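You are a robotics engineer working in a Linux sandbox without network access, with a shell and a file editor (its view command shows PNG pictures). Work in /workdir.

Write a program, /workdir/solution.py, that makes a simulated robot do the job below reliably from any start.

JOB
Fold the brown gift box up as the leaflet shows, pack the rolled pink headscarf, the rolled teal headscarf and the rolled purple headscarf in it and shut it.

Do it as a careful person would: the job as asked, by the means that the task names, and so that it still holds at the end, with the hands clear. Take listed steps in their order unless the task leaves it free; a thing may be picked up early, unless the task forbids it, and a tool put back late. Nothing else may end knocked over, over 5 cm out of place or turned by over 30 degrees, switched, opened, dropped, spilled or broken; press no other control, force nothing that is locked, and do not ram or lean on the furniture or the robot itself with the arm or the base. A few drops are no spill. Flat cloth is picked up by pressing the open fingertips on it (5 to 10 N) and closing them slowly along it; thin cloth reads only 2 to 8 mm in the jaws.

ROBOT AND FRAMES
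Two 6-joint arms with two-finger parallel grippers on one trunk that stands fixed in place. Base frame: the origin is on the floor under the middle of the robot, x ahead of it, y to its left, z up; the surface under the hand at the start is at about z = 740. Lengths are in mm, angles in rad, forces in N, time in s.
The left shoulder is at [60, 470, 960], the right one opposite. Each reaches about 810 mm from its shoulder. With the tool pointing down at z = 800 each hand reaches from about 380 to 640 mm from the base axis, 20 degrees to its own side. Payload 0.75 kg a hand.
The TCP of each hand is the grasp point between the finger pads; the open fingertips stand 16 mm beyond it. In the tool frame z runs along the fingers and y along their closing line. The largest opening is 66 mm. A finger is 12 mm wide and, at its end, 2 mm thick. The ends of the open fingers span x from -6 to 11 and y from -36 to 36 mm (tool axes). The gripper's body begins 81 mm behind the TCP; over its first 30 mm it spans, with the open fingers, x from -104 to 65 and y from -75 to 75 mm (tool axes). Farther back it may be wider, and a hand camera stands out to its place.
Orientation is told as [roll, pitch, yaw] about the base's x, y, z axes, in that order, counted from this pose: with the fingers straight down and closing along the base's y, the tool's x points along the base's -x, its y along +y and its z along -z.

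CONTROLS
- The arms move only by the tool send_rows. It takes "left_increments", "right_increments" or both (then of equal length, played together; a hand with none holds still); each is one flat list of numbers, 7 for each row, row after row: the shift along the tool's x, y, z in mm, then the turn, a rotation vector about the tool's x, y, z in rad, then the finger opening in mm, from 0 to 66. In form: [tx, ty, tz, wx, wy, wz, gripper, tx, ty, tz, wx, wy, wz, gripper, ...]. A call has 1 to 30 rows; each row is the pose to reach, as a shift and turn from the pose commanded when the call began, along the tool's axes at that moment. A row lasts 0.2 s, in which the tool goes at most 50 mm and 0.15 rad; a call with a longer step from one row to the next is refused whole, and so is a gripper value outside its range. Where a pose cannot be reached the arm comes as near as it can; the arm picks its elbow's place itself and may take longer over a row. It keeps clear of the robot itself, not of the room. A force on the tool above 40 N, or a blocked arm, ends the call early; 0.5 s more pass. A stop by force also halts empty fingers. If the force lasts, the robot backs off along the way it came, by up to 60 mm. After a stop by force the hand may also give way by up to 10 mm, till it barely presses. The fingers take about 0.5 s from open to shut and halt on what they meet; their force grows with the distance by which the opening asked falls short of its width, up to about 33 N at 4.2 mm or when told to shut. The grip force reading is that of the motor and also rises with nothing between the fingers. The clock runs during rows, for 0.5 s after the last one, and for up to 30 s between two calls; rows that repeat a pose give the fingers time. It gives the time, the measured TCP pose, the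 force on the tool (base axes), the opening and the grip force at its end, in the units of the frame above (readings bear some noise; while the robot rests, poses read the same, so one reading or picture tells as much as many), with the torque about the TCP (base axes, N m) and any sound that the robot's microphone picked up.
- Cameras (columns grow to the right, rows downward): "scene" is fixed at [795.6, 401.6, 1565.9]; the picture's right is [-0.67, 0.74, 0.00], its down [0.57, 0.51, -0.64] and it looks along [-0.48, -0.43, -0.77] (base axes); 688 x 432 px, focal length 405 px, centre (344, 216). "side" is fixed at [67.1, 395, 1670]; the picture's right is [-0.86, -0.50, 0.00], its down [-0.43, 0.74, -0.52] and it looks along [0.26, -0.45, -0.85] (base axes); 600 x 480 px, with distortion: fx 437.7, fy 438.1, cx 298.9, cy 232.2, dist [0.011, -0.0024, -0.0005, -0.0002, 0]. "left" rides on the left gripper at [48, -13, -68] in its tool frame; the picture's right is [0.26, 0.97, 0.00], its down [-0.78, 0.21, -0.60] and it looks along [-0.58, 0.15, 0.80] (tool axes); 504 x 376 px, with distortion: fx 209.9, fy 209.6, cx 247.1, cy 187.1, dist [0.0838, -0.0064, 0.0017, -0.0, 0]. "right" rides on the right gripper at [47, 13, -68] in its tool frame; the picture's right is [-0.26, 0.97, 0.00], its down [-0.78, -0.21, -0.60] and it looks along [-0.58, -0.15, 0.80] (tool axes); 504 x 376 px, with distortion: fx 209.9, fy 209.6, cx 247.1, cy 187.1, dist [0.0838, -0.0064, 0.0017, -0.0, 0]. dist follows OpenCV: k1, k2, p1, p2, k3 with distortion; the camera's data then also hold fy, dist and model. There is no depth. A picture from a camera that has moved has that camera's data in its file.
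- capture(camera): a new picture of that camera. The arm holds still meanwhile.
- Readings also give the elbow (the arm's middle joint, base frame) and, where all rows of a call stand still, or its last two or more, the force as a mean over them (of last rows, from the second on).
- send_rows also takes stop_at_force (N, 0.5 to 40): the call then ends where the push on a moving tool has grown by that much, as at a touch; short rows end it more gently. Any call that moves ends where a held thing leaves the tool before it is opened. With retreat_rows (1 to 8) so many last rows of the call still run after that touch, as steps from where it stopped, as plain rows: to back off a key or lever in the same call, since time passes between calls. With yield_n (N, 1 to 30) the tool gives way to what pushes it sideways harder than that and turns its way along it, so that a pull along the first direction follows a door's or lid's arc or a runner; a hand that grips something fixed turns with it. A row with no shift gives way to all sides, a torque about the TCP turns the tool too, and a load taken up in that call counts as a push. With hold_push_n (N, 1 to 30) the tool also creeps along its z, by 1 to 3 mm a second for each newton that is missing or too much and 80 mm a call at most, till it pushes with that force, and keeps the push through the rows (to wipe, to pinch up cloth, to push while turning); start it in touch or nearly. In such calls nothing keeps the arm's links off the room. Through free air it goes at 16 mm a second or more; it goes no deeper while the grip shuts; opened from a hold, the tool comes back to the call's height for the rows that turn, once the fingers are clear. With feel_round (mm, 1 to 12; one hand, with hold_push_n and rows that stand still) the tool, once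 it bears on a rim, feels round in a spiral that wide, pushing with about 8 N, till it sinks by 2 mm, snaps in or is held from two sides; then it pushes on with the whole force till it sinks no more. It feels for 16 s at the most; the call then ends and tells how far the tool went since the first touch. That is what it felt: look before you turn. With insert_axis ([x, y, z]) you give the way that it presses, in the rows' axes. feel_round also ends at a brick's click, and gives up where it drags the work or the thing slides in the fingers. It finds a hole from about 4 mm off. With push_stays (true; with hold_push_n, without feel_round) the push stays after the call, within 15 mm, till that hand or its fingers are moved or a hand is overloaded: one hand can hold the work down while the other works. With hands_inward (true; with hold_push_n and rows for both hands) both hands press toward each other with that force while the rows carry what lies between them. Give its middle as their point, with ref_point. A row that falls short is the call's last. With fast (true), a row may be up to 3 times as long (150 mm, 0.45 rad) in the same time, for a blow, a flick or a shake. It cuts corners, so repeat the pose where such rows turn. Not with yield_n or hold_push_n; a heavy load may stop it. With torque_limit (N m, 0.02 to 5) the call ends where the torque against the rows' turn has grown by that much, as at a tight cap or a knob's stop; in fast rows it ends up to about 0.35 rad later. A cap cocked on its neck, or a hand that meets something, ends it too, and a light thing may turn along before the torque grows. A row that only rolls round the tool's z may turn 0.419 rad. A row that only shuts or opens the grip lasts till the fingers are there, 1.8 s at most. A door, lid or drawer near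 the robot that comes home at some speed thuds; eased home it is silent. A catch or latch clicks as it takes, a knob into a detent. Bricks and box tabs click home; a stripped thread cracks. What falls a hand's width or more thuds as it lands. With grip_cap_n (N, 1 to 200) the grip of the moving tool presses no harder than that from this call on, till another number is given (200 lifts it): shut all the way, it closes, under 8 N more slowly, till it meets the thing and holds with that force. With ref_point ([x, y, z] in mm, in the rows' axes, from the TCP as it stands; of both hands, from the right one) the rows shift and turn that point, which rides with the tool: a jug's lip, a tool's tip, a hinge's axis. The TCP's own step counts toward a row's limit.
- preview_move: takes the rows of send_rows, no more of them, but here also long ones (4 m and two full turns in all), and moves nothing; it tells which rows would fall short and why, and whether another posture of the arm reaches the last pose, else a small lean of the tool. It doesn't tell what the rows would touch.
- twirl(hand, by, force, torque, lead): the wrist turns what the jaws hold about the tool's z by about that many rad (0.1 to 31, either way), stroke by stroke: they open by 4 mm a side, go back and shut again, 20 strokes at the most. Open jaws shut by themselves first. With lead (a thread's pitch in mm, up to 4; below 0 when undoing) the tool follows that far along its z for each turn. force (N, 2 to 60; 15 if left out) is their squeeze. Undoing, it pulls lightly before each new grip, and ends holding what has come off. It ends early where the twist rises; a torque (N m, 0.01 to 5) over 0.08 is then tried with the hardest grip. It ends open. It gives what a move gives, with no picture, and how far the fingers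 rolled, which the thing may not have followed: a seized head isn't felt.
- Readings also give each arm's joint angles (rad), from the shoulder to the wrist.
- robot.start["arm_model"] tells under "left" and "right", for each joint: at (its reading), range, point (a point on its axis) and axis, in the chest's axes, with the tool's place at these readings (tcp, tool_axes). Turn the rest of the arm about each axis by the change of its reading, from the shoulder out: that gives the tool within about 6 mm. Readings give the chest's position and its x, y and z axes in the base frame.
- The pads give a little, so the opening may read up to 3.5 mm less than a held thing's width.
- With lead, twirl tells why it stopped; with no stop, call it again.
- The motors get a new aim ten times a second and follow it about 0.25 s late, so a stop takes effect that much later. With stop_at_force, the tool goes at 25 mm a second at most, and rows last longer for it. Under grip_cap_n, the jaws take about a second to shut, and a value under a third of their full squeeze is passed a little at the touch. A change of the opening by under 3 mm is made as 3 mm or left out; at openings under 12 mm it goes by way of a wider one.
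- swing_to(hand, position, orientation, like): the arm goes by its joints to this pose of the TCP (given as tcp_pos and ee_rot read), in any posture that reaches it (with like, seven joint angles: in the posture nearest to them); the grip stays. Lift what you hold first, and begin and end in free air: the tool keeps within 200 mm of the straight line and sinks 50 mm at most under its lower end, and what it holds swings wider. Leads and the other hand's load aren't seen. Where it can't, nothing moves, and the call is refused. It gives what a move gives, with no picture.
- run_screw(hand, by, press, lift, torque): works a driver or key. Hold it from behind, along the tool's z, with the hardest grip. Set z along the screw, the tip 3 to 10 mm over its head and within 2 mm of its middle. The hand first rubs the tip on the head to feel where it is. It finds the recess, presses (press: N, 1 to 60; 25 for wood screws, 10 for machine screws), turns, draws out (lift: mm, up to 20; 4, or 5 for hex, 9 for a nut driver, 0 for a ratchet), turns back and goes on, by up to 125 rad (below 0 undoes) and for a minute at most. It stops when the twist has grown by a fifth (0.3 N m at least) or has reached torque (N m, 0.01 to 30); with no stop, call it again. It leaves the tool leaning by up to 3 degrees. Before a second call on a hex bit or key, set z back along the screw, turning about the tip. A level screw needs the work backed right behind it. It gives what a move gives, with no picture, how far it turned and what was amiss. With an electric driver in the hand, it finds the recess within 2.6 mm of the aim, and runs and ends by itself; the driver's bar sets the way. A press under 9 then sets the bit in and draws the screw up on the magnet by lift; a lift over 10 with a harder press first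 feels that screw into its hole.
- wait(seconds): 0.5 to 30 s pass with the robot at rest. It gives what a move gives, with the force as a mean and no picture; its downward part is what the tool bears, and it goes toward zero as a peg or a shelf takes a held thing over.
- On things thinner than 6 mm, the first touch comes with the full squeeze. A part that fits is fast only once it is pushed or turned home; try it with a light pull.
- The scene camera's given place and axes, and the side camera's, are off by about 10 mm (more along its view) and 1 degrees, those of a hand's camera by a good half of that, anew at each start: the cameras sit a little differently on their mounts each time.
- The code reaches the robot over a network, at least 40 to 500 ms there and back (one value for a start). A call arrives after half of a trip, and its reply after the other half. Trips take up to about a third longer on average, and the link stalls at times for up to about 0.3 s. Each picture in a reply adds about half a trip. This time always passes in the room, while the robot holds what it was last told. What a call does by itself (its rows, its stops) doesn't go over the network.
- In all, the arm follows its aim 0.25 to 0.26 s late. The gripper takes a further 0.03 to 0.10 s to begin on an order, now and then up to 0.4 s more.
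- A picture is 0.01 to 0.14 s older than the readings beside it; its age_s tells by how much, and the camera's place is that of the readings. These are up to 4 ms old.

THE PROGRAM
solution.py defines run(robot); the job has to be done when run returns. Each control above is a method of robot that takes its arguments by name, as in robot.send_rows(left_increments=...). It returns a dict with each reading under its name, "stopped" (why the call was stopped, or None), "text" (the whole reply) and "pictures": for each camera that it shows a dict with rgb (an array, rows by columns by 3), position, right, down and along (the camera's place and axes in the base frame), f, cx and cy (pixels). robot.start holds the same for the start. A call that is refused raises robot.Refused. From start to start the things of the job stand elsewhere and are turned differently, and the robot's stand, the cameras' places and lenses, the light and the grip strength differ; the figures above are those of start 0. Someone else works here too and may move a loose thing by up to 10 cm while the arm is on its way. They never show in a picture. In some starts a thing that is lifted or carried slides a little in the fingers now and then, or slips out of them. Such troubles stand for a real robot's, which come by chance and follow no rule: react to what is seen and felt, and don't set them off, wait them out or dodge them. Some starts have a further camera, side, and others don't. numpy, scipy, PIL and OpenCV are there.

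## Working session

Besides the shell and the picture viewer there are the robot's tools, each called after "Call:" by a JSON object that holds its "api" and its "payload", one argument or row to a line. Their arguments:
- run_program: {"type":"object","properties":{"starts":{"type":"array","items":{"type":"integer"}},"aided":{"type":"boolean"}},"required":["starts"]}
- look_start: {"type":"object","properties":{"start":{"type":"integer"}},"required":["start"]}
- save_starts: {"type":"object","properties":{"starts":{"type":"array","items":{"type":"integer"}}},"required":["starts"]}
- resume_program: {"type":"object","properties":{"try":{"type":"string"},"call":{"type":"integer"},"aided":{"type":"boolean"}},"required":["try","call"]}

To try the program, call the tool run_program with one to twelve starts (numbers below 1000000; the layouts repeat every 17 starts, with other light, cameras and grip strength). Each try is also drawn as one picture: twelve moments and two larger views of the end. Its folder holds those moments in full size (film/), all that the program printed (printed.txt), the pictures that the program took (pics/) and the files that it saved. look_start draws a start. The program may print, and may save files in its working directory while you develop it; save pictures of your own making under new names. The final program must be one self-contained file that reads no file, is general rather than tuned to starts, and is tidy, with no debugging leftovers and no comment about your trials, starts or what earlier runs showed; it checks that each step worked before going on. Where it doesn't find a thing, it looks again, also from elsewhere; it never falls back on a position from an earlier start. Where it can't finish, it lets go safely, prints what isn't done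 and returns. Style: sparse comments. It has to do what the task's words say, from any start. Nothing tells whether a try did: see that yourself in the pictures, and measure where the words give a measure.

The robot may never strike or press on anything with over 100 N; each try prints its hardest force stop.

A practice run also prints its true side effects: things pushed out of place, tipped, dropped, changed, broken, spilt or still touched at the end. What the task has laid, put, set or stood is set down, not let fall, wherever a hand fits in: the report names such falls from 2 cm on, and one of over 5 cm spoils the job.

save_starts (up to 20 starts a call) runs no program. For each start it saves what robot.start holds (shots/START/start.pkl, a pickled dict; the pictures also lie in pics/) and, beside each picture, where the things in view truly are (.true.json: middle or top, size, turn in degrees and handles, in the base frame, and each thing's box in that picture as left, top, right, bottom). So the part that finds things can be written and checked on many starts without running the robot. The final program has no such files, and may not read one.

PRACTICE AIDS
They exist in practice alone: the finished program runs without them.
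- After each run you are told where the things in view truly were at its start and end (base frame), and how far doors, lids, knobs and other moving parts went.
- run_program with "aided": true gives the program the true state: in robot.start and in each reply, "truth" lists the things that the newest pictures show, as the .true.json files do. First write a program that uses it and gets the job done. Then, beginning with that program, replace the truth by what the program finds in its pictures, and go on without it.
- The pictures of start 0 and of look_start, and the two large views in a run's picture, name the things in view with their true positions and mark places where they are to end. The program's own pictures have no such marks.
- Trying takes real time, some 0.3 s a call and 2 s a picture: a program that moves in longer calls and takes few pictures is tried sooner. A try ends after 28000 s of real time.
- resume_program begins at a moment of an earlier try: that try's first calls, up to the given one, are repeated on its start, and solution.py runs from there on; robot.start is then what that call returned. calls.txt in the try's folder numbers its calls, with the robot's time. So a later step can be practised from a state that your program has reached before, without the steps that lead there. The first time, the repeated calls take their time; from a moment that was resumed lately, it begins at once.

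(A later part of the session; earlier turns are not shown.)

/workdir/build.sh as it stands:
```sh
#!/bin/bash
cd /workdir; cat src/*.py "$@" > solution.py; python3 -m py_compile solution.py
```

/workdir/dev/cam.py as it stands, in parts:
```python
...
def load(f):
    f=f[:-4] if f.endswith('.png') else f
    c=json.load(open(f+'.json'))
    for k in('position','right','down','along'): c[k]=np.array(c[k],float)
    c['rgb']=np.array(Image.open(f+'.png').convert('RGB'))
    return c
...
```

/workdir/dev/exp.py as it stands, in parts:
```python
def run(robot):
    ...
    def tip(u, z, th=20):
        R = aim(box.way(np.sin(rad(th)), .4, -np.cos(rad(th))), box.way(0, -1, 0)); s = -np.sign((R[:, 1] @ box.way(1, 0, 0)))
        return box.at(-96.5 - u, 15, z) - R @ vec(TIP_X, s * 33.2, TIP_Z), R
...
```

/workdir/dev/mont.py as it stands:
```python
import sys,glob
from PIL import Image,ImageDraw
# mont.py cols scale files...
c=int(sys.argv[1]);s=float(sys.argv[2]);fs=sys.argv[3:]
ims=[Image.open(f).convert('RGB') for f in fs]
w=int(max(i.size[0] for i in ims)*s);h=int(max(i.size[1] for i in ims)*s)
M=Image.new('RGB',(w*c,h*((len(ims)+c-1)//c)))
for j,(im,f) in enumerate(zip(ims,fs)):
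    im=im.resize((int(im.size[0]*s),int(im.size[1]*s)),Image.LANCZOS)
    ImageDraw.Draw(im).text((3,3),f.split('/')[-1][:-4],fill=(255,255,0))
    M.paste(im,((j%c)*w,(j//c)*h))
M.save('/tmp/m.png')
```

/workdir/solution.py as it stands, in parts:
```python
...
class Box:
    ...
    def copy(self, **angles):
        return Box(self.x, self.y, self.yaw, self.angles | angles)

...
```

```bash
cd /workdir && python3 -c "
import pickle
s=pickle.load(open('shots/4/start.pkl','rb'))
for k in ('left','right'):
    m=s['arm_model'][k]
    print(m if not isinstance(m,dict) else {a:b for a,b in m.items() if a!='joints'})
    for j in m['joints']: print(j)
"; cat tab.py | head -30; python3 tab.py | head -40
```

```text
{'at': [1.06308, 0.34697, 0.0, 1.1027, -0.00017, 1.71653, 1.05767], 'range': [[-3.05433, 3.05433], [-1.81514, 1.22173], [0.0, 0.0], [0.03491, 3.10669], [-3.05433, 3.05433], [-1.8326, 2.19911], [-3.05433, 3.05433]], 'point': [[60.0, 470.0, -48.0], [60.0, 470.0, 0.0], [60.0, 470.0, 0.0], [136.8, 331.9, 261.9], [233.3, 158.4, 286.0], [281.6, 71.7, 298.1], [280.3, 73.9, 193.4]], 'axis': [[0.0, 0.0, -1.0], [0.8739, 0.4861, 0.0], [0.0, 0.0, 0.0], [0.8739, 0.4861, 0.0], [-0.4826, 0.8675, -0.1208], [0.8739, 0.4861, 0.0001], [0.0119, -0.0216, 0.9997]], 'slides': [False, False, False, False, False, False, False], 'tcp': [279.3, 76.0, 98.4], 'tool_axes': [[-0.9999, 0.0045, 0.0112], [0.0048, 0.9998, 0.0215], [-0.0111, 0.0216, -0.9997]]}
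import json,glob,pickle,numpy as np
allparts={}
for i in range(17):
    T={}
    for f in glob.glob(f'shots/{i}/pics/*.true.json'):
        for t in json.load(open(f))['things']: T[t['name']]=t
    d=pickle.load(open(f'shots/{i}/start.pkl','rb'))
    b=T['brown gift box']
    print(i,b['centre'],b['size'],b['yaw'],T['brown gift box inside']['size'],'|',*[(n.split()[1],T[n]['centre'],T[n]['size'],T[n]['yaw']) for n in T if 'scarf' in n])
    print('     ',d['left_tcp_pos'],d['right_tcp_pos'],d['chest position'],d['arm_model']['left']['point'][1], [n for n in T if 'box' not in n and 'scarf' not in n])
    a=np.radians(b['yaw']);R=np.array([[np.cos(a),np.sin(a),0],[-np.sin(a),np.cos(a),0],[0,0,1]])
    for n,t in T.items():
        if 'pivot' in t:
            allparts.setdefault(n,[]).append(np.r_[R@(np.array(t['centre'])-b['centre']),R@(np.array(t['pivot'])-b['centre']),R@np.array(t['axis']),R@(np.array(t.get('handles',[b['centre']])[0])-b['centre']),t['shut_open']])
np.set_printoptions(precision=1,suppress=True,linewidth=200)
for n,v in allparts.items():
    v=np.array(v);print(n,len(v),v.mean(0),'\n     sd',v.std(0))
0 [334.0, -100.0, 741.0] [193.0, 143.0, 3.0] -28.0 [166.0, 106.0] | ('pink', [261.0, 216.0, 752.0], [42.0, 100.0, 25.0], -75.0) ('teal', [259.0, -351.0, 752.0], [42.0, 100.0, 25.0], -34.0) ('purple', [251.0, -489.0, 752.0], [42.0, 100.0, 25.0], -32.0)
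      [283.6, -45.9, 940.2] [345.8, -420.3, 1010.0] [0.0, -0.0, 959.9] [60.0, 470.0, 0.0] []
1 [429.0, -18.0, 741.0] [193.0, 143.0, 3.0] 26.0 [166.0, 106.0] | ('pink', [577.0, 264.0, 752.0], [42.0, 100.0, 25.0], -117.0) ('teal', [471.0, -277.0, 752.0], [42.0, 100.0, 25.0], -117.0) ('purple', [470.0, -380.0, 752.0], [42.0, 100.0, 25.0], -72.0)
      [344.0, 80.4, 1023.3] [347.0, -231.9, 1010.7] [0.1, 0.0, 960.0] [60.0, 470.0, 0.0] []
2 [367.0, -38.0, 741.0] [193.0, 143.0, 3.0] 21.0 [166.0, 106.0] | ('pink', [448.0, 391.0, 752.0], [42.0, 100.0, 25.0], 31.0) ('teal', [455.0, -275.0, 752.0], [42.0, 100.0, 25.0], -55.0) ('purple', [302.0, -424.0, 752.0], [42.0, 100.0, 25.0], 71.0)
      [344.4, 78.6, 1020.9] [345.2, -235.7, 1068.0] [-0.2, 0.1, 960.0] [60.0, 470.0, 0.0] []
3 [420.0, -2.0, 741.0] [193.0, 143.0, 3.0] -22.0 [166.0, 106.0] | ('pink', [492.0, 395.0, 752.0], [42.0, 100.0, 25.0], -177.0) ('teal', [320.0, -252.0, 752.0], [42.0, 100.0, 25.0], -74.0) ('purple', [427.0, -358.0, 752.0], [42.0, 100.0, 25.0], -20.0)
      [276.0, 87.4, 1069.2] [305.6, -178.2, 1061.5] [-0.0, -0.2, 960.1] [60.0, 470.0, 0.0] []
4 [401.0, -42.0, 741.0] [193.0, 143.0, 3.0] 0.0 [166.0, 106.0] | ('pink', [529.0, 325.0, 752.0], [42.0, 100.0, 25.0], 117.0) ('teal', [333.0, -296.0, 752.0], [42.0, 100.0, 25.0], -114.0) ('purple', [509.0, -291.0, 752.0], [42.0, 100.0, 25.0], -111.0)
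      [279.4, 76.0, 1058.4] [345.6, -235.2, 1067.9] [-0.1, -0.1, 960.2] [60.0, 470.0, 0.0] []
5 [417.0, 102.0, 741.0] [193.0, 143.0, 3.0] -23.0 [166.0, 106.0] | ('pink', [274.0, 485.0, 752.0], [42.0, 100.0, 25.0], -68.0) ('teal', [419.0, -175.0, 752.0], [42.0, 100.0, 25.0], -46.0) ('purple', [298.0, -226.0, 752.0], [42.0, 100.0, 25.0], -46.0)
      [414.0, 294.2, 973.7] [338.9, -96.8, 993.3] [-0.1, -0.2, 959.8] [60.0, 470.0, 0.0] []
6 [347.0, -21.0, 741.0] [193.0, 143.0, 3.0] 36.0 [166.0, 106.0] | ('pink', [308.0, 334.0, 752.0], [42.0, 100.0, 25.0], -133.0) ('teal', [433.0, -248.0, 752.0], [42.0, 100.0, 25.0], -76.0) ('purple', [351.0, -356.0, 752.0], [42.0, 100.0, 25.0], -145.0)
      [285.6, 45.5, 1044.9] [380.6, -246.4, 972.8] [-0.0, -0.0, 960.1] [60.0, 470.0, 0.0] []
7 [351.0, 27.0, 741.0] [193.0, 143.0, 3.0] -31.0 [166.0, 106.0] | ('pink', [354.0, 343.0, 752.0], [42.0, 100.0, 25.0], -96.0) ('teal', [464.0, -186.0, 752.0], [42.0, 100.0, 25.0], 139.0) ('purple', [253.0, -278.0, 752.0], [42.0, 100.0, 25.0], 71.0)
      [383.1, 164.1, 974.9] [377.7, -176.3, 983.1] [-0.0, -0.0, 959.7] [60.0, 470.0, 0.0] []
8 [288.0, -111.0, 741.0] [193.0, 143.0, 3.0] -29.0 [166.0, 106.0] | ('pink', [334.0, 419.0, 752.0], [42.0, 100.0, 25.0], 166.0) ('teal', [235.0, -334.0, 752.0], [42.0, 100.0, 25.0], 39.0) ('purple', [270.0, -491.0, 752.0], [42.0, 100.0, 25.0], 50.0)
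      [352.8, 15.3, 1003.5] [367.5, -344.3, 990.9] [0.0, 0.0, 959.9] [60.0, 470.0, 0.0] []
9 [306.0, -66.0, 741.0] [193.0, 143.0, 3.0] -7.0 [166.0, 106.0] | ('pink', [235.0, 313.0, 752.0], [42.0, 100.0, 25.0], -174.0) ('teal', [362.0, -500.0, 752.0], [42.0, 100.0, 25.0], 115.0) ('purple', [225.0, -301.0, 752.0], [42.0, 100.0, 25.0], -6.0)
      [287.6, -17.1, 994.3] [385.6, -405.3, 1010.2] [0.0, -0.0, 960.0] [60.0, 470.0, 0.0] []
10 [331.0, 49.0, 741.0] [193.0, 143.0, 3.0] 14.0 [166.0, 106.0] | ('pink', [363.0, 502.0, 752.0], [42.0, 100.0, 25.0], 67.0) ('teal', [625.0, -135.0, 752.0], [42.0, 100.0, 25.0], 173.0) ('purple', [479.0, -248.0, 752.0], [42.0, 100.0, 25.0], 9.0)
      [364.4, 204.9, 1029.7] [336.1, -105.1, 1033.0] [0.0, -0.0, 959.8] [60.0, 470.0, 0.0] []
11 [353.0, -73.0, 741.0] [193.0, 143.0, 3.0] 16.0 [166.0, 106.0] | ('pink', [255.0, 379.0, 752.0], [42.0, 100.0, 25.0], -149.0) ('teal', [381.0, -370.0, 752.0], [42.0, 100.0, 25.0], -35.0) ('purple', [311.0, -492.0, 752.0], [42.0, 100.0, 25.0], -83.0)
      [288.7, 2.5, 1054.5] [302.9, -330.8, 1000.2] [0.1, -0.1, 960.0] [60.0, 470.0, 0.0] []
12 [310.0, 6.0, 741.0] [193.0, 143.0, 3.0] 4.0 [166.0, 106.0] | ('pink', [338.0, 391.0, 752.0], [42.0, 100.0, 25.0], 83.0) ('teal', [415.0, -241.0, 752.0], [42.0, 100.0, 25.0], -125.0) ('purple', [325.0, -401.0, 752.0], [42.0, 100.0, 25.0], 40.0)
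      [342.0, 87.2, 979.2] [353.9, -222.4, 1050.5] [0.1, 0.1, 960.0] [60.0, 470.0, 0.0] ['leaflet']
13 [267.0, -99.0, 741.0] [193.0, 143.0, 3.0] -49.0 [166.0, 106.0] | ('pink', [332.0, 211.0, 752.0], [42.0, 100.0, 25.0], -49.0) ('teal', [486.0, -410.0, 752.0], [42.0, 100.0, 25.0], 170.0) ('purple', [355.0, -387.0, 752.0], [42.0, 100.0, 25.0], -119.0)
      [288.1, -13.1, 984.8] [329.8, -433.2, 1052.1] [0.1, -0.1, 960.0] [60.0, 470.0, 0.0] []
14 [248.0, -14.0, 741.0] [193.0, 143.0, 3.0] -10.0 [166.0, 106.0] | ('pink', [344.0, 351.0, 752.0], [42.0, 100.0, 25.0], 117.0) ('teal', [341.0, -264.0, 752.0], [42.0, 100.0, 25.0], 95.0) ('purple', [259.0, -446.0, 752.0], [42.0, 100.0, 25.0], 130.0)
      [350.3, 42.0, 1002.7] [392.7, -307.9, 1015.6] [-0.1, 0.2, 960.1] [60.0, 470.0, 0.0] ['leaflet']
15 [388.0, -32.0, 741.0] [193.0, 143.0, 3.0] -6.0 [166.0, 106.0] | ('pink', [487.0, 393.0, 752.0], [42.0, 100.0, 25.0], -19.0) ('teal', [522.0, -273.0, 752.0], [42.0, 100.0, 25.0], -21.0) ('purple', [415.0, -414.0, 752.0], [42.0, 100.0, 25.0], -150.0)
      [347.3, 62.0, 1028.3] [406.7, -260.4, 970.7] [-0.0, 0.1, 960.0] [60.0, 470.0, 0.0] []
16 [422.0, -76.0, 741.0] [193.0, 143.0, 3.0] -13.0 [166.0, 106.0] | ('pink', [343.0, 285.0, 752.0], [42.0, 100.0, 25.0], 63.0) ('teal', [344.0, -321.0, 752.0], [42.0, 100.0, 25.0], 107.0) ('purple', [413.0, -450.0, 752.0], [42.0, 100.0, 25.0], -77.0)
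      [349.8, 50.3, 1012.6] [432.4, -401.9, 1072.0] [0.2, 0.1, 960.1] [60.0, 470.0, 0.0] []
brown gift box left side 14 [-120.6    0.2    0.   -96.2    0.2    0.     0.     1.     0.     0.     0.     0.    90.     0. ] 
     sd [0.4 0.8 0.  0.4 0.7 0.  0.  0.  0.  0.  0.  0.  0.  0. ]
brown gift box left back ear 16 [-120.1   95.3    0.  -121.    68.3    0.     1.    -0.     0.  -110.5  115.9    0.    90.     0. ] 
     sd [0.6 0.7 0.  0.5 0.8 0.  0.  0.  0.  0.6 0.7 0.  0.  0. ]
brown gift box back wall 17 [ 0.3 95.8  0.   0.2 71.7  0.   1.  -0.   0.   0.   0.   0.  90.   0. ] 
     sd [0.6 0.5 0.  0.5 0.5 0.  0.  0.  0.  0.  0.  0.  0.  0. ]Traceback (most recent call last):
  File "<string>", line 7, in <module>
    for j in m['joints']: print(j)
             ~^^^^^^^^^^
KeyError: 'joints'
Exception ignored on flushing sys.stdout:
BrokenPipeError: [Errno 32] Broken pipe
```

```bash
cd /workdir && cat > dev/dry.py <<'EOF'
import sys, pickle, runpy, numpy as np
sys.path.insert(0,'/workdir')
S = runpy.run_path('/workdir/solution.py')
class Fake:
    class Refused(Exception): pass
    def __init__(s): s.start = pickle.load(open('/workdir/shots/4/start.pkl','rb')); s.r = dict(s.start, stopped=None, text='', truth=[])
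    def __getattr__(s, n): return lambda **k: s.r
Rig = S['Rig']
def note(self, reply):
    for h in self.hands: h.q = h.aimed.copy(); h.width = h.grip
    return reply
Rig.note = note
S['run'].__globals__['truth'] = lambda *a, **k: print() or {}
S['run'].__globals__['save_state'] = lambda *a, **k: None
S['run'](Fake())
EOF
sed -i 's/, \.4, -np/, .05, -np/' dev/exp.py; ./build.sh dev/dbg.py dev/exp.py; python3 dev/dry.py 2>&1 | tail -20
```

```text
[ 3.   1.9 13.7]
90 [-0.7 35.7] F [ 0.9 -0.1  0.9] 
back [38.4  9.7] F [ 0.9 -0.1  0.9] 
120 [-18.   30.5] F [ 0.9 -0.1  0.9] 
back [38.4  7.3] F [ 0.9 -0.1  0.9] 
150 [-31.7  18.7] F [ 0.9 -0.1  0.9] 
back [38.1  6.3] F [ 0.9 -0.1  0.9] 
175 [-35.7  10.4] F [ 0.9 -0.1  0.9] 
back [38.1  6.4] F [ 0.9 -0.1  0.9] 
200 [-31.5 -11.7] F [ 0.9 -0.1  0.9] 
back [38.6  4.5] F [ 0.9 -0.1  0.9] 
later [38.6  4.5] F [ 0.9 -0.1  0.9] 
```

Call:
{"api": "resume_program", "payload": {
  "try": "014_start4",
  "call": 198,
  "aided": true
}}

```text
start 4: the program ran to its end; ended at 342 s after 77 calls; force stops 1, the hardest at 40 N; side effects: scarf box is still touched; picture: runs/016_start4/film.png
truly, at the start (base frame, mm): brown gift box middle [401.0, -42.0, 741.0], turned 0.0 degrees; rolled pink headscarf middle [529.0, 325.0, 752.0], turned 117.0 degrees; brown gift box inside top [401.0, -40.0, 743.0], turned 0.0 degrees; rolled teal headscarf middle [333.0, -296.0, 752.0], turned -114.0 degrees; rolled purple headscarf middle [509.0, -291.0, 752.0], turned -111.0 degrees; brown gift box left back ear middle [280.0, 53.0, 741.0], turned to 0.0 degrees (shut 90.0, open 0.0); brown gift box left lid wing middle [290.0, 147.0, 741.0], turned to 0.0 degrees (shut 90.0, open 0.0); brown gift box inner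 wall middle [401.0, -192.0, 741.0], turned to -0.0 degrees (shut 90.0, open 0.0); brown gift box wall top middle [401.0, -165.0, 741.0], turned to -0.0 degrees (shut 90.0, open 0.0); brown gift box left side middle [280.0, -42.0, 741.0], turned to 0.0 degrees (shut 90.0, open 0.0); brown gift box front wall middle [401.0, -137.0, 741.0], turned to -0.0 degrees (shut 90.0, open 0.0); brown gift box back wall middle [401.0, 54.0, 741.0], turned to -0.0 degrees (shut 90.0, open 0.0); brown gift box left front ear middle [281.0, -139.0, 741.0], turned to -0.0 degrees (shut 90.0, open 0.0); brown gift box lid middle [400.0, 145.0, 741.0], turned to -0.0 degrees (shut 90.0, open 0.0); brown gift box lid flap middle [400.0, 231.0, 741.0], turned to 0.0 degrees (shut 90.0, open 0.0); brown gift box right front ear middle [522.0, -139.0, 741.0], turned to -0.0 degrees (shut 90.0, open 0.0)
truly, at the end (base frame, mm): brown gift box middle [434.0, -36.0, 742.0], turned 11.0 degrees; rolled pink headscarf middle [529.0, 325.0, 752.0], turned 117.0 degrees; brown gift box inside top [434.0, -34.0, 743.0], turned 11.0 degrees; rolled teal headscarf middle [333.0, -296.0, 752.0], turned -114.0 degrees; rolled purple headscarf middle [509.0, -291.0, 752.0], turned -111.0 degrees; brown gift box left side middle [340.0, -54.0, 766.0], turned to 92.6 degrees (shut 90.0, open 0.0); brown gift box back wall middle [416.0, 59.0, 741.0], turned to -0.0 degrees (shut 90.0, open 0.0); brown gift box right back ear middle [534.0, 81.0, 742.0], turned to 0.6 degrees (shut 90.0, open 0.0); brown gift box left back ear middle [306.0, 30.0, 766.0], turned to -40.2 degrees (shut 90.0, open 0.0); brown gift box left front ear middle [339.0, -146.0, 766.0], turned to -40.1 degrees (shut 90.0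, open 0.0); brown gift box right side middle [553.0, -13.0, 742.0], turned to 0.1 degrees (shut 90.0, open 0.0); brown gift box lid middle [399.0, 147.0, 741.0], turned to -0.0 degrees (shut 90.0, open 0.0); brown gift box right lid wing middle [506.0, 171.0, 742.0], turned to 0.0 degrees (shut 90.0, open 0.0); brown gift box front wall middle [452.0, -130.0, 742.0], turned to 0.2 degrees (shut 90.0, open 0.0); brown gift box wall top middle [458.0, -156.0, 742.0], turned to -0.0 degrees (shut 90.0, open 0.0); brown gift box right front ear middle [571.0, -108.0, 742.0], turned to 0.2 degrees (shut 90.0, open 0.0)
truly, parts that move: brown gift box left back ear turns from 90 (shut) to 0 (open) degrees: 0 at the start, -76.5 to 0 on the way, -40.2 at the end; brown gift box left lid wing turns from 90 (shut) to 0 (open) degrees: 0 at the start, 0 to 0 on the way, 0 at the end; brown gift box inner wall turns from 90 (shut) to 0 (open) degrees: -0 at the start, -0 to -0 on the way, -0 at the end; brown gift box wall top turns from 90 (shut) to 0 (open) degrees: -0 at the start, -0 to -0 on the way, -0 at the end; brown gift box left side turns from 90 (shut) to 0 (open) degrees: 0 at the start, 0 to 162.3 on the way, 92.6 at the end; brown gift box front wall turns from 90 (shut) to 0 (open) degrees: -0 at the start, -0 to 0.2 on the way, 0.2 at the end; brown gift box back wall turns from 90 (shut) to 0 (open) degrees: -0 at the start, -0 to 0.2 on the way, -0 at the end; brown gift box left front ear turns from 90 (shut) to 0 (open) degrees: -0 at the start, -76.3 to -0 on the way, -40.1 at the end
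[ 6.1 -4.  13.4]
90 [ 3.5 36.4] F [-5.4 -6.1 -0.6]   T  [425.0, -47.0, 741.0] 11.0 0 {'side-': 90.2, 'back ear+': 0.5}
back [30.4 17.4] F [ 0.1 -0.3  1.3]   T  [425.0, -47.0, 741.0] 11.0 0 {'side-': 44.1, 'back ear+': 0.5}
120 [-15.8  32. ] F [-6.6 -5.6  0.8]   T  [425.0, -46.0, 741.0] 11.0 0 {'side-': 123.7, 'back ear+': 0.5}
back [29.9 17.3] F [1.2 0.8 0.9]   T  [424.0, -46.0, 741.0] 11.0 0 {'side-': 62.4, 'back ear+': 0.5}
150 [-26.2  25.3] F [-12.3  -9.9  12.1]   T  [424.0, -46.0, 741.0] 11.0 0 {'side-': 143.0, 'back ear+': 0.5, 'back ear-': -15.9, 'front ear-': -15.9}
back [31.8 17.3] F [0.9 0.4 1.1]   T  [424.0, -46.0, 741.0] 11.0 0 {'side-': 76.2, 'back ear+': 0.5, 'back ear-': -6.2, 'front ear-': -6.2}
175 [-31.5  21.2] F [-15.3 -17.   21.8]   T  [426.0, -43.0, 741.0] 11.0 0 {'side-': 151.0, 'back ear+': 0.6, 'back ear-': -40.1, 'front ear-': -40.2}
back [32.  15.6] F [1.3 0.1 0.2]   T  [426.0, -43.0, 741.0] 11.0 0 {'side-': 86.1, 'back ear+': 0.6, 'back ear-': -35.6, 'front ear-': -35.5}
  TROUBLE ['stops so far: 1, the hardest at 40 N', 'stopped in row 1 (right hand): the force on the tool passed its limit at 40 N (the readings are from after the stop); the commanded pose is now the me']
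200 [-41.8  14.7] F [-7.3 -9.  25. ]   T  [433.0, -35.0, 741.0] 11.0 0 {'side-': 162.3, 'back ear-': -76.5, 'back ear+': 0.6, 'front ear-': -76.3}
back [32.9 17.2] F [1.2 1.  0.9]   T  [434.0, -36.0, 741.0] 11.0 0 {'side-': 92.6, 'back ear+': 0.6, 'back ear-': -40.2, 'front ear-': -40.1}
later [32.9 17.2] F [1.2 1.  0.9]   T  [434.0, -36.0, 742.0] 11.0 0 {'side-': 92.6, 'back ear+': 0.6, 'back ear-': -40.2, 'front ear-': -40.1}
```

```bash
cd /workdir
python3 - <<'EOF'
import json,glob
for i in range(17):
    for f in glob.glob(f'shots/{i}/pics/*.true.json'):
        for t in json.load(open(f))['things']:
            if 'leaf' in t['name']: print(i,f[-22:],t)
EOF
python3 dev/mont.py 2 1 shots/9/pics/*scene.png shots/11/pics/*scene.png shots/12/pics/*scene.png shots/14/pics/*scene.png
```

```text
12 ics/000_side.true.json {'name': 'leaflet', 'centre': [588.0, -29.0, 873.0], 'size': [420.0, 193.0, 265.0], 'yaw': -92.0, 'tilt': 0, 'foot_top_z': [740.0, 1005.0], 'box': [366, -9, 613, 286]}
12 cs/000_scene.true.json {'name': 'leaflet', 'centre': [588.0, -29.0, 873.0], 'size': [420.0, 193.0, 265.0], 'yaw': -92.0, 'tilt': 0, 'foot_top_z': [740.0, 1005.0], 'box': [426, 135, 631, 405]}
12 cs/000_right.true.json {'name': 'leaflet', 'centre': [588.0, -29.0, 873.0], 'size': [420.0, 193.0, 265.0], 'yaw': -92.0, 'tilt': 0, 'foot_top_z': [740.0, 1005.0], 'box': [268, 98, 520, 370]}
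12 ics/000_left.true.json {'name': 'leaflet', 'centre': [588.0, -29.0, 873.0], 'size': [420.0, 193.0, 265.0], 'yaw': -92.0, 'tilt': 0, 'foot_top_z': [740.0, 1005.0], 'box': [-28, 123, 277, 393]}
14 ics/000_side.true.json {'name': 'leaflet', 'centre': [621.0, -90.0, 873.0], 'size': [420.0, 193.0, 265.0], 'yaw': -72.0, 'tilt': 0, 'foot_top_z': [740.0, 1005.0], 'box': [318, 115, 477, 296]}
14 cs/000_scene.true.json {'name': 'leaflet', 'centre': [621.0, -90.0, 873.0], 'size': [420.0, 193.0, 265.0], 'yaw': -72.0, 'tilt': 0, 'foot_top_z': [740.0, 1005.0], 'box': [32, 228, 320, 432]}
14 cs/000_right.true.json {'name': 'leaflet', 'centre': [621.0, -90.0, 873.0], 'size': [420.0, 193.0, 265.0], 'yaw': -72.0, 'tilt': 0, 'foot_top_z': [740.0, 1005.0], 'box': [271, 68, 523, 393]}
14 ics/000_left.true.json {'name': 'leaflet', 'centre': [621.0, -90.0, 873.0], 'size': [420.0, 193.0, 265.0], 'yaw': -72.0, 'tilt': 0, 'foot_top_z': [740.0, 1005.0], 'box': [-28, 150, 266, 393]}
```

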